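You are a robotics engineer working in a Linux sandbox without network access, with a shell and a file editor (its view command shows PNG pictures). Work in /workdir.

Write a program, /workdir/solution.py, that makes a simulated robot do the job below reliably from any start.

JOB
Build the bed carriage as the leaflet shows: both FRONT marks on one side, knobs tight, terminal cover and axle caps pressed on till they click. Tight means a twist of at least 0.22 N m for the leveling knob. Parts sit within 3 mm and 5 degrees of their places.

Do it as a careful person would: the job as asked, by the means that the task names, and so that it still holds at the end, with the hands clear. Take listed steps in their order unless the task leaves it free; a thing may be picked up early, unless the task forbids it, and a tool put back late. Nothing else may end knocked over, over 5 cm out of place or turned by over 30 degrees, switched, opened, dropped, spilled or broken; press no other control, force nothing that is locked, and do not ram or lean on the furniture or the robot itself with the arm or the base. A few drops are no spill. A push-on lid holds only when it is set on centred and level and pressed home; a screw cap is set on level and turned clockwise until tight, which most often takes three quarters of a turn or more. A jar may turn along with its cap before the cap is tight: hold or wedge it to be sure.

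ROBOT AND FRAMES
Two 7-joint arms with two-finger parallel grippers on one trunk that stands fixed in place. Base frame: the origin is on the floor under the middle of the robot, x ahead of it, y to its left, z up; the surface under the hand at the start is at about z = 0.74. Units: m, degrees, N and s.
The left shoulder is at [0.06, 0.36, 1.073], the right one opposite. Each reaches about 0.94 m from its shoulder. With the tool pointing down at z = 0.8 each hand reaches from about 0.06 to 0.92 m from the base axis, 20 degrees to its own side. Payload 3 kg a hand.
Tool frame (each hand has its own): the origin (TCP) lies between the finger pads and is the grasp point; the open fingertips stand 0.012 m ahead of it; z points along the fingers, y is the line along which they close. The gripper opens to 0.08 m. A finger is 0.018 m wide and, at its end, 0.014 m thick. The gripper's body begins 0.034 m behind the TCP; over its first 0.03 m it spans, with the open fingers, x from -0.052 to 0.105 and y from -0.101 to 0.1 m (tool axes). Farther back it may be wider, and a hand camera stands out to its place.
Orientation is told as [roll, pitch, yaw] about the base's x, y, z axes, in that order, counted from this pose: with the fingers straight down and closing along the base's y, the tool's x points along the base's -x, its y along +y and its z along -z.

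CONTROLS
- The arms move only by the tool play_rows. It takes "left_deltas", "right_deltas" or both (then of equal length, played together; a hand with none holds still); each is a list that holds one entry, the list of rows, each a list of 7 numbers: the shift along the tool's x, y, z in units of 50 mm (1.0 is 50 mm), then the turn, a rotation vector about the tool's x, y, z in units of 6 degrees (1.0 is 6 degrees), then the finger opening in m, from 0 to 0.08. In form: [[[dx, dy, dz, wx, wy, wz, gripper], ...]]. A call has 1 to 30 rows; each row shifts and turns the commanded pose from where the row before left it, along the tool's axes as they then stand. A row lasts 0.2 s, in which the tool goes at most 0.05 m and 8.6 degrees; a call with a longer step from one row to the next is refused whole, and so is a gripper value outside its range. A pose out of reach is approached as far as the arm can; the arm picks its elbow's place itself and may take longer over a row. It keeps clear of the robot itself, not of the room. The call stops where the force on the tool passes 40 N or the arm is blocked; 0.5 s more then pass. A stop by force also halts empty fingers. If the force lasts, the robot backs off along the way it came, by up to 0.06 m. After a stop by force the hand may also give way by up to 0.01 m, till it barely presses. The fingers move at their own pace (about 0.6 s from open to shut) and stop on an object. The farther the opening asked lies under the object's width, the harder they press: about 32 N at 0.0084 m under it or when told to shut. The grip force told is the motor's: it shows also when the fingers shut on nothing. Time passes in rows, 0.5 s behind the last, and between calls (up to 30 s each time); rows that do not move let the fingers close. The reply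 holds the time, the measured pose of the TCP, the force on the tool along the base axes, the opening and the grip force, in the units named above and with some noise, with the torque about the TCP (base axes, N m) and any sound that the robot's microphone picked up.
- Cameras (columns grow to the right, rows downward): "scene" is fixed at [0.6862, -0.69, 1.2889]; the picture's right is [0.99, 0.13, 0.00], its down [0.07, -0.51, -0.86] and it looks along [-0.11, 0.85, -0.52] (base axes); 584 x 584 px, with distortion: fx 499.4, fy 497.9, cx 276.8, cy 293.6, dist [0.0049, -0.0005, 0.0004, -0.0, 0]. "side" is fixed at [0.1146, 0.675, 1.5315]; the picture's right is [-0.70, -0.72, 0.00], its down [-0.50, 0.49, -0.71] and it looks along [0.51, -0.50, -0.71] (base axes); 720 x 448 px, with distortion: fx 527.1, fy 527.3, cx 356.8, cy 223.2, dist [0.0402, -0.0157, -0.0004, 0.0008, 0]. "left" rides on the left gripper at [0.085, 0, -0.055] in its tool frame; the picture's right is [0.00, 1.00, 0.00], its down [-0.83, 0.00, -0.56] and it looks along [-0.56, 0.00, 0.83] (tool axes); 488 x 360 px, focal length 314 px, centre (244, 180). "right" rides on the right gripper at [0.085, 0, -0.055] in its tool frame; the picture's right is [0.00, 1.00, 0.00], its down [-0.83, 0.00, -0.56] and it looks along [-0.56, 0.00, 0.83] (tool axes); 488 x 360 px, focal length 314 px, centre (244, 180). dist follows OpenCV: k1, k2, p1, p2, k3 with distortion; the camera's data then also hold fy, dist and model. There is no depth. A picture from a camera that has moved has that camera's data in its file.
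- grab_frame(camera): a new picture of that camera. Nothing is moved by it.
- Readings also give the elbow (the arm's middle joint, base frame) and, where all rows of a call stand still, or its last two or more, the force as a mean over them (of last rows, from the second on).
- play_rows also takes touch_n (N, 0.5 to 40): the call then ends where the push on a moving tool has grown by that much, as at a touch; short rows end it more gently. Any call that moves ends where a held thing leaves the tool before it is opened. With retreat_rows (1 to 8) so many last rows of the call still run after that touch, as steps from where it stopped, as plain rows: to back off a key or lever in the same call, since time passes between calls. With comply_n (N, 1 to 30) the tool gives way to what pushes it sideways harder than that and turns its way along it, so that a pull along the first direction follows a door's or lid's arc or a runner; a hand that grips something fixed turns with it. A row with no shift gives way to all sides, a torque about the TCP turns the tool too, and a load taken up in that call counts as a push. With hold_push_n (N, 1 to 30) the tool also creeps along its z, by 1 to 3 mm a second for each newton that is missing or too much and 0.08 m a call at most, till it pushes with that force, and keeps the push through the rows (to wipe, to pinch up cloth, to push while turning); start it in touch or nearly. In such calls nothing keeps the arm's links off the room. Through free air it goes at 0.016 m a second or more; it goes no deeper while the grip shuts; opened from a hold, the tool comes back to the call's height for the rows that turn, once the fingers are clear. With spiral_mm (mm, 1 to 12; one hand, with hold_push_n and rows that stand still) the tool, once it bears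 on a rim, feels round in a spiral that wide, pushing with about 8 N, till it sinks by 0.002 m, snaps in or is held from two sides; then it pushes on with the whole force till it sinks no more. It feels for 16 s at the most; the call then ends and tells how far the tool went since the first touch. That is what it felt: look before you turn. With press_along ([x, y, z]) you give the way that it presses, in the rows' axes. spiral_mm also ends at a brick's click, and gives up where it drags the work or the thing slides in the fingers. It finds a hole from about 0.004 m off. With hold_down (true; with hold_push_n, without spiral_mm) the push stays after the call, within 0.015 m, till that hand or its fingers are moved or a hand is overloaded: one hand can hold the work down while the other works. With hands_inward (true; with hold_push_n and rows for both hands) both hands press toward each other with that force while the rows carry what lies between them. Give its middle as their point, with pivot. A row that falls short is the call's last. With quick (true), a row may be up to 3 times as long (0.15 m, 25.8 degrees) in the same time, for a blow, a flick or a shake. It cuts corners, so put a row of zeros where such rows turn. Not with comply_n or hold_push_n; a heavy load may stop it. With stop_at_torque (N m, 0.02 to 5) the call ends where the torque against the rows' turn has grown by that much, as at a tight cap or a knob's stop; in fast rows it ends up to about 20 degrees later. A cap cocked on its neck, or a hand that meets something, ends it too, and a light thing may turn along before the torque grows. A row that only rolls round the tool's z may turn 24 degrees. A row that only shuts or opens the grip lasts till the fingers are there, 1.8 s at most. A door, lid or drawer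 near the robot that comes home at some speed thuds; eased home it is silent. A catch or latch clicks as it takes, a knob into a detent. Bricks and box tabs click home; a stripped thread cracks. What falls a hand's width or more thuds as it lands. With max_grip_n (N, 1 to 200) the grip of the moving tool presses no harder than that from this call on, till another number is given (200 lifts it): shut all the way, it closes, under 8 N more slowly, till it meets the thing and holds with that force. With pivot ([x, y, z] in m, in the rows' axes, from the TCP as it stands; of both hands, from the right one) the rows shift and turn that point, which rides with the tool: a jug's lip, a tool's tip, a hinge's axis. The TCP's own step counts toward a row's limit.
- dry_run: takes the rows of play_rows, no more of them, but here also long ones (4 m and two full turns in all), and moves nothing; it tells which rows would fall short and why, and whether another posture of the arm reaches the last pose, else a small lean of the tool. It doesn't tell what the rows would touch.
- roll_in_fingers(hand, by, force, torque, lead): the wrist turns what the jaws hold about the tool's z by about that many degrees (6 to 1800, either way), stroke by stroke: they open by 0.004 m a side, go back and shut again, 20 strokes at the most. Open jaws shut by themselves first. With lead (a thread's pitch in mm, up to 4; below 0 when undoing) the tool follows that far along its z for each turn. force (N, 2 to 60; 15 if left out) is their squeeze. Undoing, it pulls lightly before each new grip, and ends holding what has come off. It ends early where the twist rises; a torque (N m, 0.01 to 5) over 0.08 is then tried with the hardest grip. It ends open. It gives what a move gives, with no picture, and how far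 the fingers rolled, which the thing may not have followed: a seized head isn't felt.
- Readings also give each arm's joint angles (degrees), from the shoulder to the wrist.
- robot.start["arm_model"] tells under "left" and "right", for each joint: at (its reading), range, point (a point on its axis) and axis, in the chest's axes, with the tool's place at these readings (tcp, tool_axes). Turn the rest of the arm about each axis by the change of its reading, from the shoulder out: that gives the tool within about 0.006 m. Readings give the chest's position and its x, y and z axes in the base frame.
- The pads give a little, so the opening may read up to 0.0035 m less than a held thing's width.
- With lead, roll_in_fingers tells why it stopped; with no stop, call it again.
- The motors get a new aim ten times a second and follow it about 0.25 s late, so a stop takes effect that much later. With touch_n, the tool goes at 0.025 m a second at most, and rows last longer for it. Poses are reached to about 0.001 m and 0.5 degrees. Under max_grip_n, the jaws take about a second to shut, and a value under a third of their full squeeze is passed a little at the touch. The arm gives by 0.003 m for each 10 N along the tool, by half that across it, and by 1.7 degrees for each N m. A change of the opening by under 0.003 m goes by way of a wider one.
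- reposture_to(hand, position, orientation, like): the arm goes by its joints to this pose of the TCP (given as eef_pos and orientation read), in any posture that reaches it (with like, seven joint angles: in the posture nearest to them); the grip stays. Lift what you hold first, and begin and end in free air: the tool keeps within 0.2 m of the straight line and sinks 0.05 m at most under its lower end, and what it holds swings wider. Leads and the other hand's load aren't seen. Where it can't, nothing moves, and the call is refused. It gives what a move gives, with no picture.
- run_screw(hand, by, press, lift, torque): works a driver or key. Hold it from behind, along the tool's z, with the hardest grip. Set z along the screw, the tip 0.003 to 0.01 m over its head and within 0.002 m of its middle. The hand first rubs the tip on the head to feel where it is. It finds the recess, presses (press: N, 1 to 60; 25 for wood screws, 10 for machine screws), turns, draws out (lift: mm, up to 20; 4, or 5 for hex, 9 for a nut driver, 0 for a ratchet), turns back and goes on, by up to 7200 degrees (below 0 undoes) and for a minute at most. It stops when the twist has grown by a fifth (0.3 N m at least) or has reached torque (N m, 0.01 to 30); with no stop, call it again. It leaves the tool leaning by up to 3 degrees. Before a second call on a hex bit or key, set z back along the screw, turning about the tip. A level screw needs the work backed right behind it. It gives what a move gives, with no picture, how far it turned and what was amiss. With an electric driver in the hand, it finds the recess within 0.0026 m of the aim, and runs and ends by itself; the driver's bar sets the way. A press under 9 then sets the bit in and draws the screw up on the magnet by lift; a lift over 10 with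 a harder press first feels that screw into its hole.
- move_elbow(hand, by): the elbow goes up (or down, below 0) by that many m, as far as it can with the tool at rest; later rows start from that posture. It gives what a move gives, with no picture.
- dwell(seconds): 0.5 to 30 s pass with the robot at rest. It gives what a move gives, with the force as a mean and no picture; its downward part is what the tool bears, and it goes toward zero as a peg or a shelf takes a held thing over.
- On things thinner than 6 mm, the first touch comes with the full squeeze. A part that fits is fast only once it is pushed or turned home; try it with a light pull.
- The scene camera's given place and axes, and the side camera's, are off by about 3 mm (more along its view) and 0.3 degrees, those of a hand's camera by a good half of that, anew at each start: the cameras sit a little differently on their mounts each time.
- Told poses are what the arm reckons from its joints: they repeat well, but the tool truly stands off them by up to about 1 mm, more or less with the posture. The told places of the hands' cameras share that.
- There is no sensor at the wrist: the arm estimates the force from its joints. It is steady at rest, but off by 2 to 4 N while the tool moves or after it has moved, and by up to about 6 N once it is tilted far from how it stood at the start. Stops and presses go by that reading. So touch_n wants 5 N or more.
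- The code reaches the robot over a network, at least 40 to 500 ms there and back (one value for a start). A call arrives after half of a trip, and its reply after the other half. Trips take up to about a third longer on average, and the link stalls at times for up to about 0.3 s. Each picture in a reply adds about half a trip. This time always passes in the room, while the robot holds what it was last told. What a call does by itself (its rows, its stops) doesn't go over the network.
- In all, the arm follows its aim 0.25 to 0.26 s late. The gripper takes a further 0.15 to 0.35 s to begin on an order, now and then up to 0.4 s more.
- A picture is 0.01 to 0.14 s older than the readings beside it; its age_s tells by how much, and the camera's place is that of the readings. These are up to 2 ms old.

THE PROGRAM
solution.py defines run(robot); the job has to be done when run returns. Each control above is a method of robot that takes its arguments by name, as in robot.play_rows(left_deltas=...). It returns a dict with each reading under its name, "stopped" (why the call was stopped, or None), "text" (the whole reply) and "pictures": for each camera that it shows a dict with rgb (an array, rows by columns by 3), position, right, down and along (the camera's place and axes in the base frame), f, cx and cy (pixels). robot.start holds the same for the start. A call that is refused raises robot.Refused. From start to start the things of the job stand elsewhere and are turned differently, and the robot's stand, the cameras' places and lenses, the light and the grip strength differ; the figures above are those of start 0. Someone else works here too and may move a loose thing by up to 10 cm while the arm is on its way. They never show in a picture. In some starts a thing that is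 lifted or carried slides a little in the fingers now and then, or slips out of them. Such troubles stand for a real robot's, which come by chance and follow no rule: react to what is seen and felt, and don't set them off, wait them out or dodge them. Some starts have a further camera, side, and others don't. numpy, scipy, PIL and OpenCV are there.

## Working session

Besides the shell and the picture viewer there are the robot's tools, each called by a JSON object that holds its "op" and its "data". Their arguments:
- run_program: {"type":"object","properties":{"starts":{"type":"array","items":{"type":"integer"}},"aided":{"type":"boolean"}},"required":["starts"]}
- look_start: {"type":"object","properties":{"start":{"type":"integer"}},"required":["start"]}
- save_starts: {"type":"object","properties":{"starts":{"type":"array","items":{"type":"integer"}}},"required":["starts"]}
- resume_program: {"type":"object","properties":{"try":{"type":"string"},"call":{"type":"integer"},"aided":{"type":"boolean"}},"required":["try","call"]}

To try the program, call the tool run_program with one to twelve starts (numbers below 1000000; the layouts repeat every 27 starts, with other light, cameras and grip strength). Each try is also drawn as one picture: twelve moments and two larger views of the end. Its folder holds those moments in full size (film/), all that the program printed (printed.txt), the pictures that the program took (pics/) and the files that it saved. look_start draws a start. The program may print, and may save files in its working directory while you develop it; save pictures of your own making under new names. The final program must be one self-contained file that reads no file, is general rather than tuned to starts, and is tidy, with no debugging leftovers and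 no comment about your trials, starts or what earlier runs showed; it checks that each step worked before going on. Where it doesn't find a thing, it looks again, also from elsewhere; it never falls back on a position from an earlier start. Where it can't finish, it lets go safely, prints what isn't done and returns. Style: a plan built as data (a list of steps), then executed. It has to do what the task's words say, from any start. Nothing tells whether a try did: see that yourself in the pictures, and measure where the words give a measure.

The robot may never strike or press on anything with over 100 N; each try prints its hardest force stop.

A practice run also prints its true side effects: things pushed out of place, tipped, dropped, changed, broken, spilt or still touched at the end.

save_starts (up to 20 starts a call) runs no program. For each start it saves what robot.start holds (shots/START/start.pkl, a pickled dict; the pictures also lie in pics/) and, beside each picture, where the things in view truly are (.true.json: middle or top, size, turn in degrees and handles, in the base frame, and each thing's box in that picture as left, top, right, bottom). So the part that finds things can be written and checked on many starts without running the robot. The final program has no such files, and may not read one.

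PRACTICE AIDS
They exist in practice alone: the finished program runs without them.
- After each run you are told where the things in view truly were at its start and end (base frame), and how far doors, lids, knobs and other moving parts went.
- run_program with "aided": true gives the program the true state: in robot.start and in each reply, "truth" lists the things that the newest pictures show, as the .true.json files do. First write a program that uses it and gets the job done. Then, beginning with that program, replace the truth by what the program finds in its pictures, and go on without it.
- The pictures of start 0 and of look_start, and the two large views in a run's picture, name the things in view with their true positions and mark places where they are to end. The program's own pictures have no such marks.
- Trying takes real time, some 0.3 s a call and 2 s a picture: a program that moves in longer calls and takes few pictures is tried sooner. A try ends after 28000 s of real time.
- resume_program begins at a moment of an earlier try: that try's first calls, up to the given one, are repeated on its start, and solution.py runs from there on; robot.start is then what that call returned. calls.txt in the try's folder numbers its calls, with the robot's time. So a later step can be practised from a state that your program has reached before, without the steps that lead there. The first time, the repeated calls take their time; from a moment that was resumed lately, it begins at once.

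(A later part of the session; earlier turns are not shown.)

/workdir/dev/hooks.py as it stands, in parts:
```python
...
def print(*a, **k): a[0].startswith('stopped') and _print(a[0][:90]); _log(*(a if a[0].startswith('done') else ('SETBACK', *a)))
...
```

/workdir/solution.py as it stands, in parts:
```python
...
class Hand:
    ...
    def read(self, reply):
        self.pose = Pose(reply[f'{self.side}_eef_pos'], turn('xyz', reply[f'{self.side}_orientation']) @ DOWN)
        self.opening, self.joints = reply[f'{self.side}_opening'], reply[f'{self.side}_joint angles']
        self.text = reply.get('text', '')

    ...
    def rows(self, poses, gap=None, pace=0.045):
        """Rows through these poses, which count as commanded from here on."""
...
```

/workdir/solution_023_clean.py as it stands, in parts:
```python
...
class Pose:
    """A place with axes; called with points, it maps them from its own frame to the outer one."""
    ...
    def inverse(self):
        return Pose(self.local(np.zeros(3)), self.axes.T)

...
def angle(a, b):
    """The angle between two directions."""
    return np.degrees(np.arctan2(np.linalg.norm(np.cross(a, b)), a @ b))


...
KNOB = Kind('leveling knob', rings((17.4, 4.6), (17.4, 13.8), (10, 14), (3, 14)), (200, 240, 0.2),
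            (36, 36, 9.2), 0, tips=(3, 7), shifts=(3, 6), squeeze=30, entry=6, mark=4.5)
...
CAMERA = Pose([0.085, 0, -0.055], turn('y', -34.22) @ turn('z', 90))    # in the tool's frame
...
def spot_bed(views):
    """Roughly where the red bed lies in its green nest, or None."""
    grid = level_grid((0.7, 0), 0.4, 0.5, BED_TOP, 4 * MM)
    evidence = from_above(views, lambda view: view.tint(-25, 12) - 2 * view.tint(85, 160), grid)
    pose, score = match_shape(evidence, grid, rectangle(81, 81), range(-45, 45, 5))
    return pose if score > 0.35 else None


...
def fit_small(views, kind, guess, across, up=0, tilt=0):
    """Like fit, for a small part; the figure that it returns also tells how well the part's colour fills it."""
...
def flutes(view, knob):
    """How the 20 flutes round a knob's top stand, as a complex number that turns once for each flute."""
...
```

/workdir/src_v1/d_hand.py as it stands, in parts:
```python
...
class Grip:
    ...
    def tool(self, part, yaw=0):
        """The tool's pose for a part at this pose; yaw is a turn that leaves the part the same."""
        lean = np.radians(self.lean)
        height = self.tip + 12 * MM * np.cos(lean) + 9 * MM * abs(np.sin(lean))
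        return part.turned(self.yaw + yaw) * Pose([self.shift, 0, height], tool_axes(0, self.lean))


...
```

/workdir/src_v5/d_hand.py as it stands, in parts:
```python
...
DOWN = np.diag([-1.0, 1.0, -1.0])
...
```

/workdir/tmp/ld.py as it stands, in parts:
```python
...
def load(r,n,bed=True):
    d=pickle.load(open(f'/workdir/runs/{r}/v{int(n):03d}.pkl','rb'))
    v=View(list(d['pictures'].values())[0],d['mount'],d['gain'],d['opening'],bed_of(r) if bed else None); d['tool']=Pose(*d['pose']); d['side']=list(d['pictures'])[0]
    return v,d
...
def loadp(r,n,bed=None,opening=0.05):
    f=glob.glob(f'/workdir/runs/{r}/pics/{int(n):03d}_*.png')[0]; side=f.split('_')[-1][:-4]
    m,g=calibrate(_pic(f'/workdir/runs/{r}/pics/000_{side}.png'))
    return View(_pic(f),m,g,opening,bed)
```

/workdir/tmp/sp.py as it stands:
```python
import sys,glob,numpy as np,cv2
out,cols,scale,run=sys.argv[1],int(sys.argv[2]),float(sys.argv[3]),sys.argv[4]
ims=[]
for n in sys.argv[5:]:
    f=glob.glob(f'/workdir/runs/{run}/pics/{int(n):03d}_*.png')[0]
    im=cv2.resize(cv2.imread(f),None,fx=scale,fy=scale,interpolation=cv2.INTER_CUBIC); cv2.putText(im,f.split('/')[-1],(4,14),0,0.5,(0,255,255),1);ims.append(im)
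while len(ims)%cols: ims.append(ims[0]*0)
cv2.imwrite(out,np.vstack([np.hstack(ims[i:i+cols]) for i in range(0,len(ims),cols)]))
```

```bash
cd /workdir; awk '/grab_frame/{n++; if ($1>=330 && $1<=600) printf "%d:%d ", $1, n}' runs/024_start188/calls.txt; echo; ls runs/024_start188/pics | grep png | sed -n '1,6p'; grep -n "def flutes" -A25 src/*.py; cat tmp/ld.py
```

```text
334:51 338:52 367:53 369:54 373:55 375:56 383:57 385:58 389:59 391:60 399:61 401:62 405:63 407:64 415:65 417:66 421:67 423:68 431:69 433:70 437:71 439:72 447:73 449:74 453:75 455:76 463:77 465:78 469:79 471:80 479:81 481:82 485:83 487:84 492:85 494:86 496:87 500:88 502:89 504:90 513:91 515:92 521:93 527:94 531:95 560:96 562:97 566:98 568:99 572:100 578:101 582:102 584:103 592:104 594:105 596:106 599:107 
000_left.png
000_right.png
000_scene.png
000_side.png
003_left.png
006_left.png
src/b_vision.py:368:def flutes(view, knob):
src/b_vision.py-369-    """How the 20 flutes round a knob's top stand, as a complex number that turns once for each flute."""
src/b_vision.py-370-    knob, _ = fit_small([view], KNOB, knob, 1.5, 3)
src/b_vision.py-371-    pixels = np.array([view.project(knob(rings((radius, 13.6), count=240))) for radius in np.arange(15.5, 19.6, 0.25)])
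src/b_vision.py-372-    blue = sample(view.rgb[..., 2] - view.rgb[..., 0], pixels)
src/b_vision.py-373-    rim = blue.mean(axis=0) / max(np.median(blue[0]), 1)
src/b_vision.py-374-    ripple = (rim - np.mean([np.roll(rim, k) for k in range(-6, 6)], axis=0)) * view.sees(pixels[-1])
src/b_vision.py-375-    return np.fft.fft(ripple)[20] / len(ripple)
src/b_vision.py-376-
src/b_vision.py-377-
src/b_vision.py-378-def underside_shows(view, kind, pose):
src/b_vision.py-379-    """From 1 where the part's underside is seen as it should be at this pose to -1 where its top is; else 0."""
src/b_vision.py-380-    facing = 1 - angle(-pose.axes[:, 2], view.eye.at - pose.at) / 80
src/b_vision.py-381-    if kind.mark is None or facing <= 0:
src/b_vision.py-382-        return 0.0
src/b_vision.py-383-    mark, body = (view.project(pose(points))[None] for points in (rings((kind.mark, 0)), kind.solid * (0.85, 0.85, 1)))
src/b_vision.py-384-    value = view.hsv[..., 2]
src/b_vision.py-385-    dark = sample(value, mark) < 0.65 * np.percentile(sample(value, body), 70)
src/b_vision.py-386-    unlike = dark | (sample(view.field(kind), mark) < 0.5)
src/b_vision.py-387-    return min(1.0, 3 * facing) * (2 * unlike.mean() - 1)
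src/b_vision.py-388-
src/b_vision.py-389-
src/b_vision.py-390-def triangulate(views, patches, near):
src/b_vision.py-391-    """The point near another on which patches of several views agree best, and the views that show it."""
src/b_vision.py-392-    points = np.array([view.onto(pixel, TABLE + height * MM) for view, pixels in zip(views, patches)
src/b_vision.py-393-                       for pixel in pixels for height in range(4, 66)]).reshape(-1, 3)
import sys,pickle,glob,re,numpy as np,cv2
sys.path.insert(0,'/workdir')
import main as M
from main import *
np.set_printoptions(precision=1,suppress=True,linewidth=200)
def bed_of(r):
    m=re.search(r'\] bed \[ *([-\d.]+) +([-\d.]+) +[\d.]+ *\] ([-\d.]+)',open(f'/workdir/runs/{r}/log.txt').read())
    return Pose([float(m[1])*MM,float(m[2])*MM,BED_TOP],turn('z',float(m[3])))
def bench_of(r):
    l=[x for x in open(f'/workdir/runs/{r}/log.txt') if '] bed [' in x][0]; b=Bench(bed_of(r))
    for n in ('stand','leaflet'):
        m=re.search(n+r' \(array\(\[(.*?)\]\), ([-\d.]+)\)',l)
        if m: setattr(b,n,Pose(b.bed.at+MM*np.array([float(x) for x in m[1].split(',')]),turn('z',float(m[2]))))
    return b
def load(r,n,bed=True):
    d=pickle.load(open(f'/workdir/runs/{r}/v{int(n):03d}.pkl','rb'))
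    v=View(list(d['pictures'].values())[0],d['mount'],d['gain'],d['opening'],bed_of(r) if bed else None); d['tool']=Pose(*d['pose']); d['side']=list(d['pictures'])[0]
    return v,d
def calls(r): return sorted(int(f.split('/v')[-1][:-4]) for f in glob.glob(f'/workdir/runs/{r}/v*.pkl'))
KINDS={k.name:k for k in SMALL_KINDS+(PLATE,)}
class _R: Refused=KeyError
def builder(r):
    R=_R(); R.start=pickle.load(open('/workdir/shots/0/start.pkl','rb')); B=Builder(R); B.bench=bench_of(r)
    for h in B.hands: h.aim=h.rest
    return B
import json
def _pic(f):
    p=json.load(open(f[:-4]+'.json')); p['rgb']=cv2.imread(f)[...,::-1].copy(); return p
def loadp(r,n,bed=None,opening=0.05):
    f=glob.glob(f'/workdir/runs/{r}/pics/{int(n):03d}_*.png')[0]; side=f.split('_')[-1][:-4]
    m,g=calibrate(_pic(f'/workdir/runs/{r}/pics/000_{side}.png'))
    return View(_pic(f),m,g,opening,bed)
```

```bash
cd /workdir; cat > tmp/k188.py <<'E'
from ld import *
r='024_start188'
F=sorted(glob.glob(f'/workdir/runs/{r}/pics/*.json'),key=lambda f:int(f.split('/')[-1].split('_')[0]))
ns=[int(f.split('/')[-1].split('_')[0]) for f in F if '/000_' not in f]
bed=spot_bed([loadp(r,n,opening=.08) for n in ns[:6]])
print(bed.at)
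ns=[n for n in ns if 360<n<605]
prev=None
for n in ns:
    v=loadp(r,n,bed,0.037); tool=v.eye*CAMERA.inverse()
    if tool.at[2]>0.82: continue
    home=Pose([*tool.at[:2],0.783-0.0068],np.eye(3))
    k,_=fit_small([v],KNOB,home,1.5,3)
    f=flutes(v,home)
    print(n,tool.at*1e3,'knob',k.at*1e3,'amp %.4f phase %.0f'%(abs(f),np.degrees(np.angle(f))))
E
cd tmp; python k188.py; grep -n "KNOB = " -A3 ../src/*.py; grep -n "^THREAD\|^RUN_DOWN" ../src/*.py
```

```text
[ 0.8 -0.1  0.8]
361 [ 821.7 -156.8  790.5] knob [ 822.4 -156.1  776.1] amp 0.0070 phase -109
363 [ 821.5 -156.9  790.4] knob [ 823.2 -156.7  776.6] amp 0.0142 phase 89
372 [ 821.5 -156.9  790.4] knob [ 822.1 -155.9  776.1] amp 0.0092 phase -74
374 [ 821.7 -157.7  790.1] knob [ 823.2 -157.6  776.4] amp 0.0127 phase -15
384 [ 696.2 -156.7  813.6] knob [ 696.2 -156.7  776.2] amp 0.3282 phase -36
419 [ 696.3 -157.1  790.7] knob [ 697.6 -155.4  775.7] amp 0.0232 phase -78
421 [ 697.1 -156.7  790.7] knob [ 698.6 -156.3  776.4] amp 0.0244 phase 132
425 [ 696.9 -156.8  790.1] knob [ 697.4 -156.   775.3] amp 0.0255 phase 95
427 [ 697.2 -156.6  790. ] knob [ 699.5 -156.   776.5] amp 0.0211 phase 152
436 [ 697.1 -156.7  790.7] knob [ 697.5 -155.7  775.7] amp 0.0265 phase -96
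438 [ 696.7 -156.8  790.8] knob [ 698.5 -156.3  776.3] amp 0.0240 phase 118
442 [ 697.6 -156.8  790.5] knob [ 698.  -156.   775.8] amp 0.0252 phase 67
444 [ 697.3 -156.8  790.6] knob [ 698.9 -156.4  776.6] amp 0.0231 phase 177
452 [ 697.7 -156.4  790.6] knob [ 697.7 -155.7  775.6] amp 0.0309 phase 144
454 [ 697.5 -156.6  790.4] knob [ 698.4 -156.2  776.2] amp 0.0238 phase -161
458 [ 697.8 -156.3  790.7] knob [ 697.5 -156.   775.3] amp 0.0274 phase 148
460 [ 697.6 -156.7  790.6] knob [ 699.  -156.2  776.3] amp 0.0234 phase -153
469 [ 698.2 -155.7  790.7] knob [ 697.8 -155.4  775.6] amp 0.0296 phase -89
471 [ 697.6 -156.3  790.8] knob [ 698.7 -155.8  776.5] amp 0.0237 phase 120
475 [ 697.4 -156.4  790.8] knob [ 697.5 -156.2  775.6] amp 0.0184 phase 82
477 [ 697.3 -156.5  790.5] knob [ 699.1 -156.1  776.7] amp 0.0239 phase 162
485 [ 697.4 -156.5  791.2] knob [ 697.8 -155.8  775.8] amp 0.0227 phase -98
487 [ 697.4 -156.6  790.8] knob [ 698.6 -156.1  776.2] amp 0.0231 phase 120
491 [ 697.4 -156.3  791.1] knob [ 697.4 -155.8  775.5] amp 0.0266 phase 85
493 [ 697.5 -156.8  790.7] knob [ 698.9 -156.5  776.2] amp 0.0242 phase 170
501 [ 697.3 -156.7  790.6] knob [ 697.7 -155.6  775.9] amp 0.0316 phase -113
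504 [ 697.1 -156.6  790.5] knob [ 698.3 -156.5  776.1] amp 0.0248 phase -45
508 [ 697.2 -156.6  790.5] knob [ 697.5 -155.8  775.8] amp 0.0303 phase -106
510 [ 697.  -156.5  790.3] knob [ 699.1 -155.9  776.7] amp 0.0234 phase -49
518 [ 697.6 -156.4  790.3] knob [ 697.4 -156.   775.6] amp 0.0279 phase -110
520 [ 697.4 -156.5  790.4] knob [ 698.4 -156.1  776.4] amp 0.0227 phase 103
524 [ 697.7 -156.2  790.3] knob [ 697.4 -156.1  775.5] amp 0.0206 phase 69
526 [ 697.5 -156.5  790.3] knob [ 698.6 -156.5  776.3] amp 0.0228 phase 177
534 [ 697.8 -156.1  791. ] knob [ 697.6 -155.7  775.9] amp 0.0289 phase -137
536 [ 696.6 -156.8  790.8] knob [ 698.  -156.5  776.1] amp 0.0229 phase 113
540 [ 697.3 -156.5  790.7] knob [ 697.6 -156.   775.3] amp 0.0210 phase 74
543 [ 697.  -156.7  790.7] knob [ 697.6 -156.5  775.7] amp 0.0244 phase 170
569 [ 692.8 -159.2  792.8] knob [ 694.  -158.   776.8] amp 0.0296 phase 102
571 [ 692.4 -157.4  793. ] knob [ 693.6 -157.1  777.1] amp 0.0221 phase 153
584 [695.8 -20.6 812. ] knob [695.8 -20.6 776.2] amp 0.3507 phase -123
../src/a_base.py:160:KNOB = Kind('leveling knob', rings((17.4, 4.6), (17.4, 13.8), (10, 14), (3, 14)), (200, 240, 0.2),
../src/a_base.py-161-            (36, 36, 9.2), 0, tips=(3, 7), shifts=(3, 6), squeeze=30, entry=6, mark=4.5)
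../src/a_base.py-162-WHEEL = Kind('guide wheel', rings((9.7, 0), (12, 2.5), (12, 7.5), (9.7, 10), (3, 10)), None,
../src/a_base.py-163-             (24, 24, 5), 0, tips=(2.5, 5), shifts=(3, 6), squeeze=25, entry=19)
../src/a_base.py:168:THREAD = 5.5 * MM       # how far a knob runs down its stud until it is tight,
../src/a_base.py:169:RUN_DOWN = 2200         # and about how far it turns for that
```

```bash
cd /workdir; python tmp/sp.py tmp/k188.png 4 0.8 024_start188 322 324 367 369 399 401 431 433 463 465 479 481
```

```text
Traceback (most recent call last):
  File "/workdir/tmp/sp.py", line 5, in <module>
    f=glob.glob(f'/workdir/runs/{run}/pics/{int(n):03d}_*.png')[0]
      ~~~~~~~~~~~~~~~~~~~~~~~~~~~~~~~~~~~~~~~~~~~~~~~~~~~~~~~~~^^^
IndexError: list index out of range
```

View /workdir/tmp/k188.png

```text
The path /workdir/tmp/k188.png does not exist. Please provide a valid path.
```

```bash
cd /workdir; python tmp/sp.py tmp/k188.png 3 1.0 024_start188 361 363 452 454 534 536 569 571 543
```

```text
(no output)
```

View /workdir/tmp/k188.png

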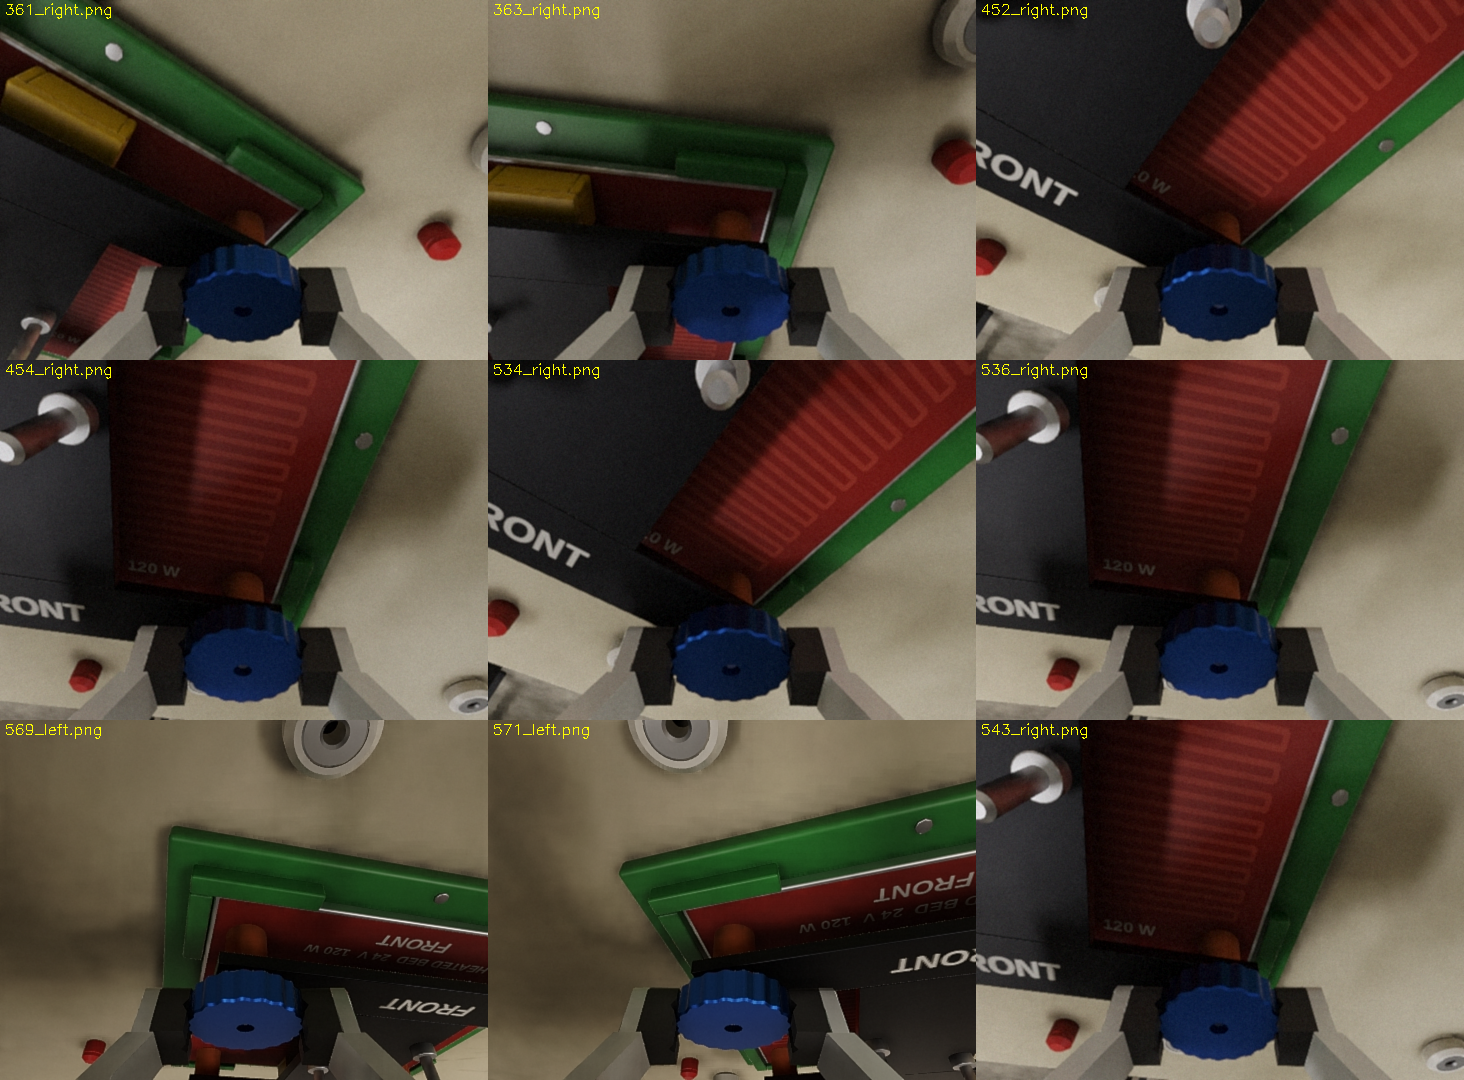

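```bash
cd /workdir; ls dev; cat dev/audit*.py 2>/dev/null | head -60; sed -n '560,580p' runs/024_start188/calls.txt | tr '\n' '|'; cat build.sh; sed -n '1,140p' src/d_hand.py
```

```text
base0.py
base1.py
drops.py
drops2.py
drops3.py
fast.py
hooks.py
mk_tip.py
mont.py
posture.py
tip.py
util.py
560 1255.5 s grab_frame|561 1257.5 s play_rows|562 1258.0 s grab_frame|563 1259.8 s play_rows|564 1261.6 s play_rows|565 1263.7 s play_rows|566 1264.2 s grab_frame|567 1266.2 s play_rows|568 1266.8 s grab_frame|569 1268.5 s play_rows|570 1269.9 s play_rows|571 1275.7 s play_rows|572 1276.1 s grab_frame|573 1278.2 s play_rows|574 1280.7 s play_rows|575 1283.6 s play_rows|576 1286.7 s play_rows|577 1288.4 s play_rows|578 1288.8 s grab_frame|579 1292.7 s play_rows|580 1294.2 s play_rows|#!/bin/bash
# build.sh [dev [extra.py]]
cd /workdir; cat src/a_base.py src/b_vision.py src/c_world.py src/d_hand.py src/e_job.py > main.py
cp main.py solution.py
if [ "$1" = dev ]; then cat dev/hooks.py $2 >> solution.py; fi
python3 -m py_compile solution.py && wc -l main.py


# ---------------------------------------------------------------- the hands

DOWN = np.diag([-1.0, 1.0, -1.0])
CRUISE = TABLE + 0.095      # height of the TCP at which a hand and its load pass over the work
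UPPER_ARM, FOREARM = 0.327, 0.393
STRETCH = 0.716             # the farthest that a wrist gets from its shoulder
ROOM = 2.5 * MM             # the least room that a hand needs beside it
PLAY = 9 * MM               # how much wider than a part the fingers open round it


def tool_axes(yaw=0.0, lean=0.0):
    """The tool pointing down; a positive lean lifts its camera's side."""
    return turn('xyz', [0, lean, yaw]) @ DOWN


def gripper_boxes(inner, outer):
    """The half of the gripper at y > 0, as (low, high) corners; its pad sweeps between two openings."""
    near, far = inner / MM / 2, outer / MM / 2
    return MM * np.array([
        [(-9, near, -4), (9, far + 14, 12)], [(-10, near, -14), (10, far + 21, -4)],    # pad, slanted shank
        [(-11, near, -36), (11, far + 29, -14)], [(-22, -1, -55), (22, 102, -34)],      # finger's root, palm
        [(-33, -1, -110), (33, 105, -55)], [(-55, -1, -280), (55, 95, -107)],           # housing, wrist
        [(-53, -1, -80), (-30, 30, -41)], [(30, -1, -95), (107, 25, -45)]])             # sensor, camera


def room_around(tool, boxes, obstacles):
    """The gap between the gripper at this pose and the nearest obstacle. Less of it is needed below than beside."""
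    heights = (boxes * (1, 0, 1) * tool.axes[2]).min(axis=1).sum(axis=1) - boxes[:, 1, 1] * abs(tool.axes[2, 1])
    if tool.at[2] + heights.min() < TABLE:
        return -1.0
    local = tool.local(obstacles - 2 * MM * UP)
    local[:, 1] = abs(local[:, 1])
    local = local[(local < (0.12, 0.12, 0.025)).all(axis=1) & (local[:, 0] > -0.07)][:, None]
    return np.maximum(boxes[:, 0] - local, local - boxes[:, 1]).max(axis=2).min(initial=0.012)


class Hand:
    """One arm with its gripper and camera."""

    def __init__(self, robot, side):
        self.robot, self.side = robot, side
        self.sign = 1 if side == 'left' else -1
        self.shoulder = np.array([0.06, 0.36 * self.sign, 1.073])
        self.rest = Pose([0.645, 0.5 * self.sign, 1.0], DOWN)
        self.mount, self.gain = calibrate(robot.start['pictures'][side])
        self.read(robot.start)
        self.aim, self.gap = self.pose, 0.08    # the commanded pose and opening
        self.load = None                        # the thing in its fingers, posed in the tool's frame
        self.heard_click = False
        self.mishaps = []                       # poses at which something went wrong

    @property
    def resting(self):
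        return np.linalg.norm(self.aim.at - self.rest.at) < 0.01

    @property
    def wound(self):
        """How far the upper arm has rolled from its place with the elbow on top."""
        return abs(self.joints[2])

    def read(self, reply):
        self.pose = Pose(reply[f'{self.side}_eef_pos'], turn('xyz', reply[f'{self.side}_orientation']) @ DOWN)
        self.opening, self.joints = reply[f'{self.side}_opening'], reply[f'{self.side}_joint angles']
        self.text = reply.get('text', '')

    def look(self, bed=None):
        picture = self.robot.grab_frame(camera=self.side)['pictures'][self.side]
        return View(picture, self.mount, self.gain, self.opening, bed)

    def bearing(self, at):
        return heading(at - self.shoulder)

    def angles(self, pose):
        """Roll, pitch and yaw, with the yaw counted the way that the wrist gets there."""
        x, y, z = (pose.axes @ DOWN).T
        roll, pitch, yaw = np.degrees([np.arctan2(y[2], z[2]), -np.arcsin(x[2]), np.arctan2(x[1], x[0])])
        return np.array([roll, pitch, wrap(yaw, self.bearing(pose.at) - 45 * self.sign)])

    def twist(self, pose):
        return (self.angles(pose)[2] - self.bearing(pose.at)) * self.sign

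    def stretch(self, pose):
        wrist = pose.local(self.shoulder) + (0, 0, 0.207)
        return np.hypot(wrist[2], np.hypot(*wrist[:2]) - 0.088)

    def wrist(self, pose):
        """The angles of the last two joints at this pose, with the elbow on top."""
        along = pose.axes[:, 2]
        forearm = flange = pose.at - 0.207 * along - self.shoulder
        for _ in range(3):
            outward = forearm - forearm @ along * along
            outward *= np.sign(outward[:2] @ flange[:2] + 1e-9) / (np.linalg.norm(outward) + 1e-9)
            centre = flange - 0.088 * outward
            span, level = np.linalg.norm(centre), np.hypot(*centre[:2])
            bent = np.arccos(min((span ** 2 + FOREARM ** 2 - UPPER_ARM ** 2) / (2 * span * FOREARM), 1))
            slope = np.arctan2(centre[2], level) - bent - np.radians(12)
            forearm = np.append(centre[:2] / level * np.cos(slope), np.sin(slope))
        return (heading([forearm @ along, forearm @ outward]),
                wrap(heading(-outward @ pose.axes) * self.sign, self.twist(pose)))

    def reaches(self, pose):
        if self.stretch(pose) > STRETCH or pose.at[1] * self.sign < -0.24 or not -205 <= self.twist(pose) <= 92:
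            return False
        bend, roll = self.wrist(pose)
        return bend > -20 and -205 <= roll <= 100

    def effort(self, pose):
        """How awkward a pose is for this arm, how much of a turn it takes to get there, and how it did there."""
        mishaps = sum(apart(pose.at, other.at) < 0.02 and angle_between(pose, other) < 20 for other in self.mishaps)
        return (abs(self.twist(pose)) / 120 + abs(self.angles(pose)[2] - self.angles(self.aim)[2]) / 400
                + max(0, self.stretch(pose) - 0.7) / 0.008 + max(0, 15 - self.wrist(pose)[0]) / 8 + 2 * mishaps)

    def path(self, poses, pace=0.045):
        """The poses, a row apart, from the commanded one through these."""
        result = []
        for a, b in zip([self.aim] + poses, poses):
            start, change = self.angles(a), self.angles(b) - self.angles(a)
            count = int(np.ceil(max(np.linalg.norm(b.at - a.at) / pace, np.linalg.norm(change) / 7.5) - 1e-6))
            result += [Pose(a.at + (b.at - a.at) * k / count, turn('xyz', start + change * k / count) @ DOWN)
                       for k in range(1, count + 1)]
        return result

    def rows(self, poses, gap=None, pace=0.045):
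        """Rows through these poses, which count as commanded from here on."""
        self.gap = self.gap if gap is None else gap
        rows = []
        for pose in self.path(poses, pace):
            step = self.aim.inverse() * pose
            rows.append([*step.at / 0.05, *Rotation.from_matrix(step.axes).as_rotvec(degrees=True) / 6, self.gap])
            self.aim = pose
        return rows

    def play(self, rows, **options):
        """Plays rows and returns why they were stopped, if they were."""
        for first in range(0, len(rows), 30):
            batch = np.array(rows[first:first + 30], float).tolist()
            reply = self.robot.play_rows(**{f'{self.side}_deltas': [batch]}, **options)
            self.read(reply)
```

```bash
cd /workdir; cat > dev/probe_twist.py <<'E'
import numpy as np
def run(robot):
    s=robot.start; print(s['text'][:600])
    h='left'
    def play(rows,**o):
        r=robot.play_rows(**{h+'_deltas':[rows]},**o); return r
    r=play([[0]*6+[0.046]]*4); t0=np.array(r[h+'_ft_torque']); print('open',t0)
    r=play([[0]*6+[0.0]]*8,max_grip_n=30); print('shut',r[h+'_opening'],r[h+'_grasp_force'],np.array(r[h+'_ft_torque'])-t0)
    for k in range(10):
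        r=play([[0,0,0,0,0,0.25,0]]*2+[[0]*7]*3)
        print(3*(k+1),r[h+'_orientation'],np.round(np.array(r[h+'_ft_torque'])-t0,3),r['stopped'],[l for l in r['text'].split('\n') if 'sound' in l.lower() or 'crack' in l.lower()])
        robot.grab_frame(camera=h)
    r=play([[0]*6+[0.046]]*6); print('open',np.array(r[h+'_ft_torque'])-t0)
E
cp dev/probe_twist.py solution.py
```

```text
(no output)
```

{"op": "resume_program", "data": {"try": "024_start188", "call": 569}}

```text
start 188: the program ran to its end; ended at 1303 s after 23 calls; force stops 0; side effects: none; picture: runs/025_start188/film.png
truly, at the start (base frame, m): silicone spacer middle [0.78, 0.26, 0.749], turned 96.0 degrees; silicone spacer middle [0.658, 0.09, 0.749], turned -117.0 degrees; silicone spacer middle [0.674, 0.357, 0.749], turned 106.0 degrees; silicone spacer middle [0.649, 0.311, 0.749], turned 74.0 degrees; carriage plate middle [0.728, 0.135, 0.772], turned -19.0 degrees; guide wheel middle [0.902, -0.22, 0.745], turned -94.0 degrees; guide wheel middle [0.622, -0.151, 0.745], turned -100.0 degrees; guide wheel middle [0.632, -0.304, 0.745], turned 17.0 degrees; terminal cover middle [0.617, -0.001, 0.747], turned -80.0 degrees; leveling knob middle [0.763, -0.259, 0.747], turned -84.0 degrees; leveling knob middle [0.646, -0.38, 0.747], turned -91.0 degrees; leveling knob middle [0.701, -0.253, 0.747], turned -72.0 degrees; leveling knob middle [0.757, -0.36, 0.747], turned -58.0 degrees; axle cap middle [0.888, -0.176, 0.747], turned -103.0 degrees; axle cap middle [0.858, -0.238, 0.747], turned -155.0 degrees; axle cap middle [0.865, -0.332, 0.747], turned -72.0 degrees
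truly, at the end (base frame, m): silicone spacer middle [0.822, -0.021, 0.762], turned 94.0 degrees; silicone spacer middle [0.697, -0.022, 0.762], turned -129.0 degrees; silicone spacer middle [0.698, -0.157, 0.762], turned 58.0 degrees; silicone spacer middle [0.822, -0.158, 0.762], turned 23.0 degrees; carriage plate middle [0.759, -0.089, 0.785], turned -90.0 degrees; guide wheel middle [0.902, -0.22, 0.745], turned -94.0 degrees; guide wheel middle [0.622, -0.151, 0.745], turned -100.0 degrees; guide wheel middle [0.632, -0.304, 0.745], turned 17.0 degrees; terminal cover middle [0.829, -0.09, 0.76], turned -90.0 degrees; leveling knob middle [0.822, -0.022, 0.783], turned -106.0 degrees; leveling knob middle [0.698, -0.022, 0.783], turned -111.0 degrees; leveling knob middle [0.697, -0.158, 0.783], turned -133.0 degrees; leveling knob middle [0.821, -0.158, 0.783], turned -14.0 degrees; axle cap middle [0.611, -0.088, 0.747], turned -133.0 degrees; axle cap middle [0.858, -0.238, 0.747], turned -155.0 degrees; axle cap middle [0.865, -0.332, 0.747], turned -72.0 degrees
t: 1268.5
left_eef_pos: [0.6454, 0.5001, 1.0003]
left_orientation: [0.0, 0.1, 0.2]
left_ft_force: [0.9, -1.5, 0.7]
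left_mean force: [0.97, -1.51, 0.36]
left_ft_torque: [0.2, 0.04, -0.05]
left_opening: 0.0799
left_grasp_force: 0.0
left_joint angles: [-6.8, 13.4, -7.0, 111.9, 2.0, 54.9, -14.6]
left_elbow: [0.2112, 0.3878, 1.361]
right_eef_pos: [0.697, -0.021, 0.7907]
right_orientation: [-0.2, 0.0, -158.9]
right_ft_force: [-0.4, 0.3, -0.3]
right_mean force: [1.08, -0.57, -0.85]
right_ft_torque: [0.04, 0.1, 0.03]
right_opening: 0.0449
right_grasp_force: 0.1
right_joint angles: [2.2, 58.8, 34.4, 80
open [ 0.21 -0.01  0.01]
shut 0.0 25.5 [0.04 0.   0.02]
3 [0.0, 0.1, -2.7] [-0.07  0.07  0.05] None []
6 [0.0, 0.1, -5.8] [ 0.03  0.13 -0.05] None []
9 [0.0, 0.1, -9.0] [-0.01  0.15 -0.04] None []
12 [0.0, 0.1, -11.6] [-0.1   0.13 -0.05] None []
15 [0.0, 0.1, -15.0] [-0.01 -0.01 -0.03] None []
18 [0.0, 0.1, -17.6] [-0.12  0.08  0.01] None []
21 [-0.1, 0.1, -20.7] [-0.06  0.09  0.  ] None []
24 [-0.1, 0.1, -23.9] [-0.12  0.01  0.04] None []
27 [-0.1, 0.1, -26.6] [-0.11  0.02 -0.05] None []
30 [-0.1, 0.1, -29.9] [-0.01 -0.05 -0.03] None []
open [ 0.02  0.03 -0.03]
```

```bash
cd /workdir; cp solution_023_clean.py solution.py; cmp solution.py solution_023_clean.py && echo restored
```

```text
restored
```

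```bash
cd /workdir; sed -n '508,522p' runs/024_start188/calls.txt | tr '\n' '|'; echo; ls runs/024_start188/pics | grep png | grep -v '^000' | sort -n | sed -n '89,94p' | tr '\n' ' '; cp dev/probe_twist.py solution.py
```

```text
508 1123.0 s play_rows|509 1124.2 s play_rows|510 1127.1 s play_rows|511 1128.3 s play_rows|512 1130.4 s play_rows|513 1130.8 s grab_frame|514 1132.7 s play_rows|515 1133.1 s grab_frame|516 1135.7 s play_rows|517 1137.2 s play_rows|518 1141.2 s play_rows|519 1142.4 s play_rows|520 1144.3 s play_rows|521 1144.8 s grab_frame|522 1146.8 s play_rows|
558_left.png 560_left.png 569_left.png 571_left.png 578_right.png 584_right.png 
```

{"op": "resume_program", "data": {"try": "024_start188", "call": 516}}

```text
start 188: the program ran to its end; ended at 1170 s after 23 calls; force stops 0; side effects: none; picture: runs/026_start188/film.png
truly, at the start (base frame, m): silicone spacer middle [0.78, 0.26, 0.749], turned 96.0 degrees; silicone spacer middle [0.658, 0.09, 0.749], turned -117.0 degrees; silicone spacer middle [0.674, 0.357, 0.749], turned 106.0 degrees; silicone spacer middle [0.649, 0.311, 0.749], turned 74.0 degrees; carriage plate middle [0.728, 0.135, 0.772], turned -19.0 degrees; guide wheel middle [0.902, -0.22, 0.745], turned -94.0 degrees; guide wheel middle [0.622, -0.151, 0.745], turned -100.0 degrees; guide wheel middle [0.632, -0.304, 0.745], turned 17.0 degrees; terminal cover middle [0.617, -0.001, 0.747], turned -80.0 degrees; leveling knob middle [0.763, -0.259, 0.747], turned -84.0 degrees; leveling knob middle [0.646, -0.38, 0.747], turned -91.0 degrees; leveling knob middle [0.701, -0.253, 0.747], turned -72.0 degrees; leveling knob middle [0.757, -0.36, 0.747], turned -58.0 degrees; axle cap middle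 [0.888, -0.176, 0.747], turned -103.0 degrees; axle cap middle [0.858, -0.238, 0.747], turned -155.0 degrees; axle cap middle [0.865, -0.332, 0.747], turned -72.0 degrees
truly, at the end (base frame, m): silicone spacer middle [0.822, -0.021, 0.762], turned 94.0 degrees; silicone spacer middle [0.698, -0.157, 0.762], turned 58.0 degrees; silicone spacer middle [0.822, -0.158, 0.762], turned 23.0 degrees; carriage plate middle [0.759, -0.089, 0.785], turned -90.0 degrees; guide wheel middle [0.902, -0.22, 0.745], turned -94.0 degrees; guide wheel middle [0.622, -0.151, 0.745], turned -100.0 degrees; guide wheel middle [0.632, -0.304, 0.745], turned 17.0 degrees; terminal cover middle [0.829, -0.09, 0.76], turned -90.0 degrees; leveling knob middle [0.822, -0.022, 0.783], turned -106.0 degrees; leveling knob middle [0.646, -0.38, 0.747], turned -91.0 degrees; leveling knob middle [0.697, -0.158, 0.783], turned -138.0 degrees; leveling knob middle [0.821, -0.158, 0.783], turned -14.0 degrees; axle cap middle [0.611, -0.088, 0.747], turned -133.0 degrees; axle cap middle [0.858, -0.238, 0.747], turned -155.0 degrees; axle cap middle [0.865, -0.332, 0.747], turned -72.0 degrees; heated bed middle [0.76, -0.09, 0.768], turned -90.0 degrees
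t: 1135.7
left_eef_pos: [0.6962, -0.1572, 0.7917]
left_orientation: [-0.1, -10.1, -15.5]
left_ft_force: [1.1, -0.9, 0.4]
left_mean force: [1.18, -1.02, -0.11]
left_ft_torque: [0.06, 0.09, 0.07]
left_opening: 0.0449
left_grasp_force: 0.0
left_joint angles: [37.6, 70.6, 4.3, 49.2, -10.2, 51.3, 29.0]
left_elbow: [0.3142, 0.1568, 1.1]
right_eef_pos: [0.6451, -0.5, 1.0012]
right_orientation: [-0.3, 0.2, 0.1]
right_ft_force: [1.3, -0.3, -1.4]
right_mean force: [1.08, -0.31, -1.47]
right_ft_torque: [0.01, 0.06, 0.01]
right_opening: 0.0796
right_grasp_force: 0.1
right_joint angles: [-9.1, 13.2, -4.4, 
open [0.12 0.06 0.13]
shut 0.035 32.4 [ 0.09  0.05 -0.23]
3 [0.4, -10.3, -18.4] [-0.13  0.04  0.06] None []
6 [0.7, -10.1, -21.3] [-0.16  0.1   0.1 ] None []
9 [1.0, -9.9, -24.2] [-0.14  0.22  0.09] None []
12 [1.8, -9.9, -27.5] [-0.36  0.22  0.12] None []
15 [2.2, -9.7, -30.6] [-0.47  0.02  0.11] None []
18 [2.5, -9.7, -33.6] [ 0.08 -0.01 -0.04] None []
21 [3.1, -9.6, -36.4] [-0.3  0.3  0.2] None []
24 [3.6, -9.4, -39.5] [-0.39  0.24  0.14] None []
27 [4.0, -9.2, -42.4] [-0.35  0.36  0.26] None []
30 [4.4, -8.9, -45.5] [-0.11  0.19  0.28] None []
open [ 0.02  0.04 -0.07]
```

```bash
cd /workdir; cp solution_023_clean.py solution.py; cmp solution.py solution_023_clean.py && echo restored
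```

```text
restored
```

```bash
cd /workdir/tmp; cat > k188b.py <<'E'
from ld import *
r='024_start188'
F=sorted(glob.glob(f'/workdir/runs/{r}/pics/*.json'),key=lambda f:int(f.split('/')[-1].split('_')[0]))
ns=[int(f.split('/')[-1].split('_')[0]) for f in F if '/000_' not in f]
for n in [n for n in ns if 250<n<640 and not 425<n<540]:
    v=loadp(r,n,None,0.037); tool=v.eye*CAMERA.inverse()
    if tool.at[2]>0.80: continue
    side=glob.glob(f'/workdir/runs/{r}/pics/{n:03d}_*.png')[0].split('_')[-1]
    print(n,side,tool.at*1e3,Rotation.from_matrix(tool.axes@DOWN).as_euler('xyz',degrees=True))
E
python k188b.py; sed -n '140,215p' ../src/d_hand.py; grep -n "def plan_strokes" -A28 ../src/*.py | cut -d- -f3-
```

```text
300 right.png [821.5 -21.5 792.7] [  -0.    19.9 -140.8]
302 right.png [821.6 -21.6 792.7] [  -0.1   20.1 -167.5]
307 right.png [821.8 -21.7 792.8] [   0.    20.3 -140.7]
309 right.png [821.6 -21.6 792.5] [   0.    20.1 -167.6]
355 right.png [ 821.7 -156.7  790.5] [   0.1    0.1 -145.2]
357 right.png [ 821.6 -156.7  790.3] [   0.1    0.1 -172.1]
361 right.png [ 821.7 -156.8  790.5] [   0.    -0.1 -145.3]
363 right.png [ 821.5 -156.9  790.4] [   0.1   -0.1 -172.2]
372 right.png [ 821.5 -156.9  790.4] [   0.2    0.  -144.8]
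374 right.png [ 821.7 -157.7  790.1] [   0.    -0.  -171.5]
419 right.png [ 696.3 -157.1  790.7] [   0.2   -0.2 -142.5]
421 right.png [ 697.1 -156.7  790.7] [  -0.     0.5 -168.6]
425 right.png [ 696.9 -156.8  790.1] [   0.     0.1 -142.1]
540 right.png [ 697.3 -156.5  790.7] [   0.3   -0.  -142.5]
543 right.png [ 697.  -156.7  790.7] [   0.     0.2 -168.9]
569 left.png [ 692.8 -159.2  792.8] [  0.  -10.3  11.2]
571 left.png [ 692.4 -157.4  793. ] [ -0.1 -10.1 -15.4]
618 right.png [697.8 -21.  789.4] [  -0.     0.3 -132.2]
620 right.png [697.9 -20.8 790.2] [   0.     0.2 -158.7]
624 right.png [697.9 -20.6 790.9] [  -0.1    0.2 -132.1]
626 right.png [697.6 -20.5 790.7] [  -0.     0.3 -158.6]
            self.read(reply)
            self.heard_click |= 'snap' in self.text or 'click' in self.text
            if reply['stopped'] or 'hold_push_n' in options:
                self.aim = self.pose
            if self.load and ('left the tool' in self.text or self.opening < 5 * MM):
                kind, self.load, self.aim = self.load.kind, None, self.pose
                raise Setback(f'the {kind.name} left the fingers')
            if reply['stopped']:
                return reply['stopped']
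        return None

    def move(self, rows):
        """Plays rows through free air, and makes up for what the tool then stands off its aim."""
        goal = self.aim
        stopped = self.play(rows)
        if not stopped and self.is_off(goal, 1):
            self.aim = self.pose
            stopped = self.play(self.rows([goal], pace=0.025))
        if stopped or self.is_off(goal, 2):
            self.mishaps.append(goal)
            raise Setback(f"the {self.side} hand did not get to its place: {stopped or 'out of reach'}")
        self.aim = goal.shifted(0.3 * (self.pose.at - goal.at))

    def is_off(self, pose, slack):
        return np.linalg.norm(pose.at - self.pose.at) > slack * 2.5 * MM or angle_between(pose, self.pose) > slack * 1.5

    def unwind(self):
        """At rest, gets the arm back into its plain posture."""
        self.robot.move_elbow(hand=self.side, by=0.3)
        self.read(self.robot.reposture_to(hand=self.side, position=self.rest.at.tolist(), orientation=[0, 0, 0],
                                          like=[-13, 13, 0, 114, 0, 53, -13]))
        self.aim = self.rest

    def feel(self, poses, force, pace):
        """Moves slowly through these poses; returns whether a touch ended it."""
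        return bool(self.play(self.rows(poses, pace=pace), touch_n=force))

    def search(self, force, spiral):
        """Presses down and feels round for a pin; returns whether the held part is caught on one."""
        self.play([[0] * 6 + [self.gap]] * 3, hold_push_n=force, spiral_mm=spiral,
                  press_along=(-UP @ self.aim.axes).tolist())
        return 'held from two sides' in self.text

    def shut(self, force):
        self.gap = 0
        self.play([[0] * 7], max_grip_n=force)

    def let_go(self, gap=None):
        self.gap, self.load = gap or min(self.opening + PLAY, 0.08), None
        self.play([[0] * 6 + [self.gap]])


# ---------------------------------------------------------------- choosing grasps

@dataclass(frozen=True)
class Grip:
    """A way to hold an upright part. The tool leans about the line along which its fingers close."""
    kind: Kind
    yaw: float
    lean: float
    shift: float
    tip: float

    @property
    def width(self):
        return self.kind.size[self.yaw % 180 == 0] * MM

    @property
    def cost(self):
        return (abs(self.lean) / 8 + abs(self.shift) / self.kind.size[0] * 7 + self.kind.tips.index(self.tip) / 2
                + (self.yaw == 90))

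    def tools(self, part, yaws):
        """The tool's poses for a part at this pose, turned by each of these yaws."""
        height = self.tip + 12 * np.cos(np.radians(self.lean)) + 9 * abs(np.sin(np.radians(self.lean)))
        hold = Pose([self.shift * MM, 0, height * MM], tool_axes(0, self.lean))
../src/d_hand.py:386:def plan_strokes(hand, knob, obstacles):
    """The tool's pose at the start of a clockwise stroke on a knob, and that stroke's sweep; or (None, 0)."""
    best, sweep = None, 0
    for lean in (0, 10, -10, 15, 20, 25, 30, 35):
        grip, first, run = Grip(KNOB, 0, lean, 0, KNOB.tips[0]), None, 0
        boxes = gripper_boxes(grip.width, grip.width + PLAY)
        top = hand.bearing(knob) + (90 if hand.sign > 0 else 200)
        for tool in grip.tools(Pose(knob), top - np.arange(0, 291, 5)):
            if hand.reaches(tool) and room_around(tool, boxes, obstacles) >= ROOM:
                first, run = (first, run + 5) if first else (tool, 0)
                if sweep < run <= 285:
                    best, sweep = first, run
            else:
                first = None
        if sweep >= 100:
            break
    return best, sweep
```

```bash
cd /workdir; cat > dev/probe_twist.py <<'E'
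import numpy as np
from scipy.spatial.transform import Rotation as Ro
DOWN=np.diag([-1.,1,-1])
np.set_printoptions(precision=2,suppress=True,linewidth=200)
def run(robot):
    S={'r':robot.start}
    def play(rows,**o):
        S['r']=robot.play_rows(right_deltas=[np.array(rows,float).tolist()],**o); return S['r']
    def goto(at,yaw,gap=0.045):
        r=S['r']; p=np.array(r['right_eef_pos']); R=Ro.from_euler('xyz',r['right_orientation'],degrees=True).as_matrix()@DOWN
        G=Ro.from_euler('z',yaw,degrees=True).as_matrix()@DOWN; w=Ro.from_matrix(R.T@G).as_rotvec()
        n=int(max(np.linalg.norm(at-p)/0.03,np.degrees(np.linalg.norm(w))/7))+1; rows=[]
        for k in range(n):
            rows.append([*(R.T@(at-p)/n/0.05),*np.degrees(w)/n/6,gap]); R=R@Ro.from_rotvec(w/n).as_matrix()
        play(rows)
    def angle(at):
        t=[t for t in robot.grab_frame(camera='right').get('truth',[]) if 'knob' in str(t)]
        for x in t:
            m=x.get('middle') or x.get('top')
            if np.hypot(m[0]-at[0],m[1]-at[1])<0.01: return [v for k,v in x.items() if 'turn' in k]
    def series(gap,n,at=None):
        out=[];an=[]
        for k in range(n):
            r=play([[0,0,0,0,0,0.5,gap]]+[[0]*6+[gap]]*2); out.append(r['right_ft_torque'][2])
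            if at is not None and k%3==2: an.append(angle(at))
            if 'crack' in r['text']: print('CRACK')
        return np.array(out),an
    for at,yaw in (((0.6979,-0.021,0.7905),-132),((0.697,-0.1572,0.7905),-142.3),((0.8215,-0.1572,0.7905),-145.2)):
        at=np.array(at); up=np.array([0,0,0.05])
        goto(np.array(S['r']['right_eef_pos'])*(1,1,0)+(0,0,0.84),S['r']['right_orientation'][2])
        goto(at+up,yaw); goto(at+up,yaw); free,_=series(0.045,6); goto(at+up,yaw); goto(at+up,yaw); goto(at,yaw); goto(at,yaw)
        print('knob',at,'angle',angle(at),'free',free,'mean',free.mean().round(3))
        for rep in range(2):
            r=play([[0]*7],max_grip_n=30); print(' shut',r['right_opening'],r['right_grasp_force'],angle(at))
            t,an=series(0,15,at); print('  twist',t-free.mean(),an)
            play([[0]*6+[0.045]]); print('  open',angle(at)); goto(at,yaw); goto(at,yaw)
E
cp dev/probe_twist.py solution.py
```

```text
(no output)
```

{"op": "resume_program", "data": {"try": "024_start188", "call": 569, "aided": true}}

```text
start 188: the program crashed; ended at 1288 s after 14 calls; force stops 0; side effects: none; picture: runs/027_start188/film.png
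truly, at the start (base frame, m): silicone spacer middle [0.78, 0.26, 0.749], turned 96.0 degrees; silicone spacer middle [0.658, 0.09, 0.749], turned -117.0 degrees; silicone spacer middle [0.674, 0.357, 0.749], turned 106.0 degrees; silicone spacer middle [0.649, 0.311, 0.749], turned 74.0 degrees; carriage plate middle [0.728, 0.135, 0.772], turned -19.0 degrees; guide wheel middle [0.902, -0.22, 0.745], turned -94.0 degrees; guide wheel middle [0.622, -0.151, 0.745], turned -100.0 degrees; guide wheel middle [0.632, -0.304, 0.745], turned 17.0 degrees; terminal cover middle [0.617, -0.001, 0.747], turned -80.0 degrees; leveling knob middle [0.763, -0.259, 0.747], turned -84.0 degrees; leveling knob middle [0.646, -0.38, 0.747], turned -91.0 degrees; leveling knob middle [0.701, -0.253, 0.747], turned -72.0 degrees; leveling knob middle [0.757, -0.36, 0.747], turned -58.0 degrees; axle cap middle [0.888, -0.176, 0.747], turned -103.0 degrees; axle cap middle [0.858, -0.238, 0.747], turned -155.0 degrees; axle cap middle [0.865, -0.332, 0.747], turned -72.0 degrees
truly, at the end (base frame, m): silicone spacer middle [0.822, -0.021, 0.762], turned 94.0 degrees; silicone spacer middle [0.697, -0.022, 0.762], turned -129.0 degrees; silicone spacer middle [0.698, -0.157, 0.762], turned 58.0 degrees; silicone spacer middle [0.822, -0.158, 0.762], turned 23.0 degrees; carriage plate middle [0.759, -0.089, 0.785], turned -90.0 degrees; guide wheel middle [0.902, -0.22, 0.745], turned -94.0 degrees; guide wheel middle [0.622, -0.151, 0.745], turned -100.0 degrees; guide wheel middle [0.632, -0.304, 0.745], turned 17.0 degrees; terminal cover middle [0.829, -0.09, 0.76], turned -90.0 degrees; leveling knob middle [0.822, -0.022, 0.783], turned -106.0 degrees; leveling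 knob middle [0.698, -0.022, 0.783], turned -111.0 degrees; leveling knob middle [0.697, -0.158, 0.783], turned -133.0 degrees; leveling knob middle [0.821, -0.158, 0.783], turned -14.0 degrees; axle cap middle [0.611, -0.088, 0.747], turned -133.0 degrees; axle cap middle [0.858, -0.238, 0.747], turned -155.0 degrees; axle cap middle [0.865, -0.332, 0.747], turned -72.0 degrees
Traceback (most recent call last):
  File "solution.py", line 32, in run
    print('knob',at,'angle',angle(at),'free',free,'mean',free.mean().round(3))
                            ~~~~~^^^^
  File "solution.py", line 20, in angle
    if np.hypot(m[0]-at[0],m[1]-at[1])<0.01: return [v for k,v in x.items() if 'turn' in k]
                ~^^^
TypeError: 'NoneType' object is not subscriptable
```

```bash
cd /workdir; cp solution_023_clean.py solution.py; cmp solution.py solution_023_clean.py && echo restored
```

```text
restored
```

```bash
cd /workdir; python - <<'E'
import json,glob
f=glob.glob('shots/0/**/*scene.true.json',recursive=True)[0]
d=json.load(open(f)); d=d if isinstance(d,list) else list(d.values())[0]
print([x for x in d if 'knob' in str(x)][0])
E
```

```text
Traceback (most recent call last):
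  File "<stdin>", line 4, in <module>
TypeError: 'float' object is not iterable
```

```bash
cd /workdir; f=$(find shots/0 -name '*scene.true.json' | head -1); python -c "
import json,sys
d=json.load(open('$f')); print({k:str(v)[:420] for k,v in d.items()})"
```

```text
{'time_s': '0.0', 'things': "[{'name': 'silicone spacer', 'centre': [0.753, 0.239, 0.749], 'size': [0.016, 0.016, 0.018], 'yaw': 87.0, 'tilt': 0, 'foot_top_z': [0.74, 0.758], 'box': [362, 285, 371, 295]}, {'name': 'silicone spacer', 'centre': [0.646, 0.54, 0.749], 'size': [0.016, 0.016, 0.018], 'yaw': 80.0, 'tilt': 0, 'foot_top_z': [0.74, 0.758]}, {'name': 'silicone spacer', 'centre': [0.797, 0.241, 0.749], 'size': [0.016, 0.016, 0.018], 'yaw': "}
```

```bash
cd /workdir; python - <<'E'
s=open('dev/probe_twist.py').read()
s=s.replace("m=x.get('middle') or x.get('top')","m=x['centre']").replace("return [v for k,v in x.items() if 'turn' in k]","return x['yaw']")
open('dev/probe_twist.py','w').write(s)
E
cp dev/probe_twist.py solution.py
```

```text
(no output)
```

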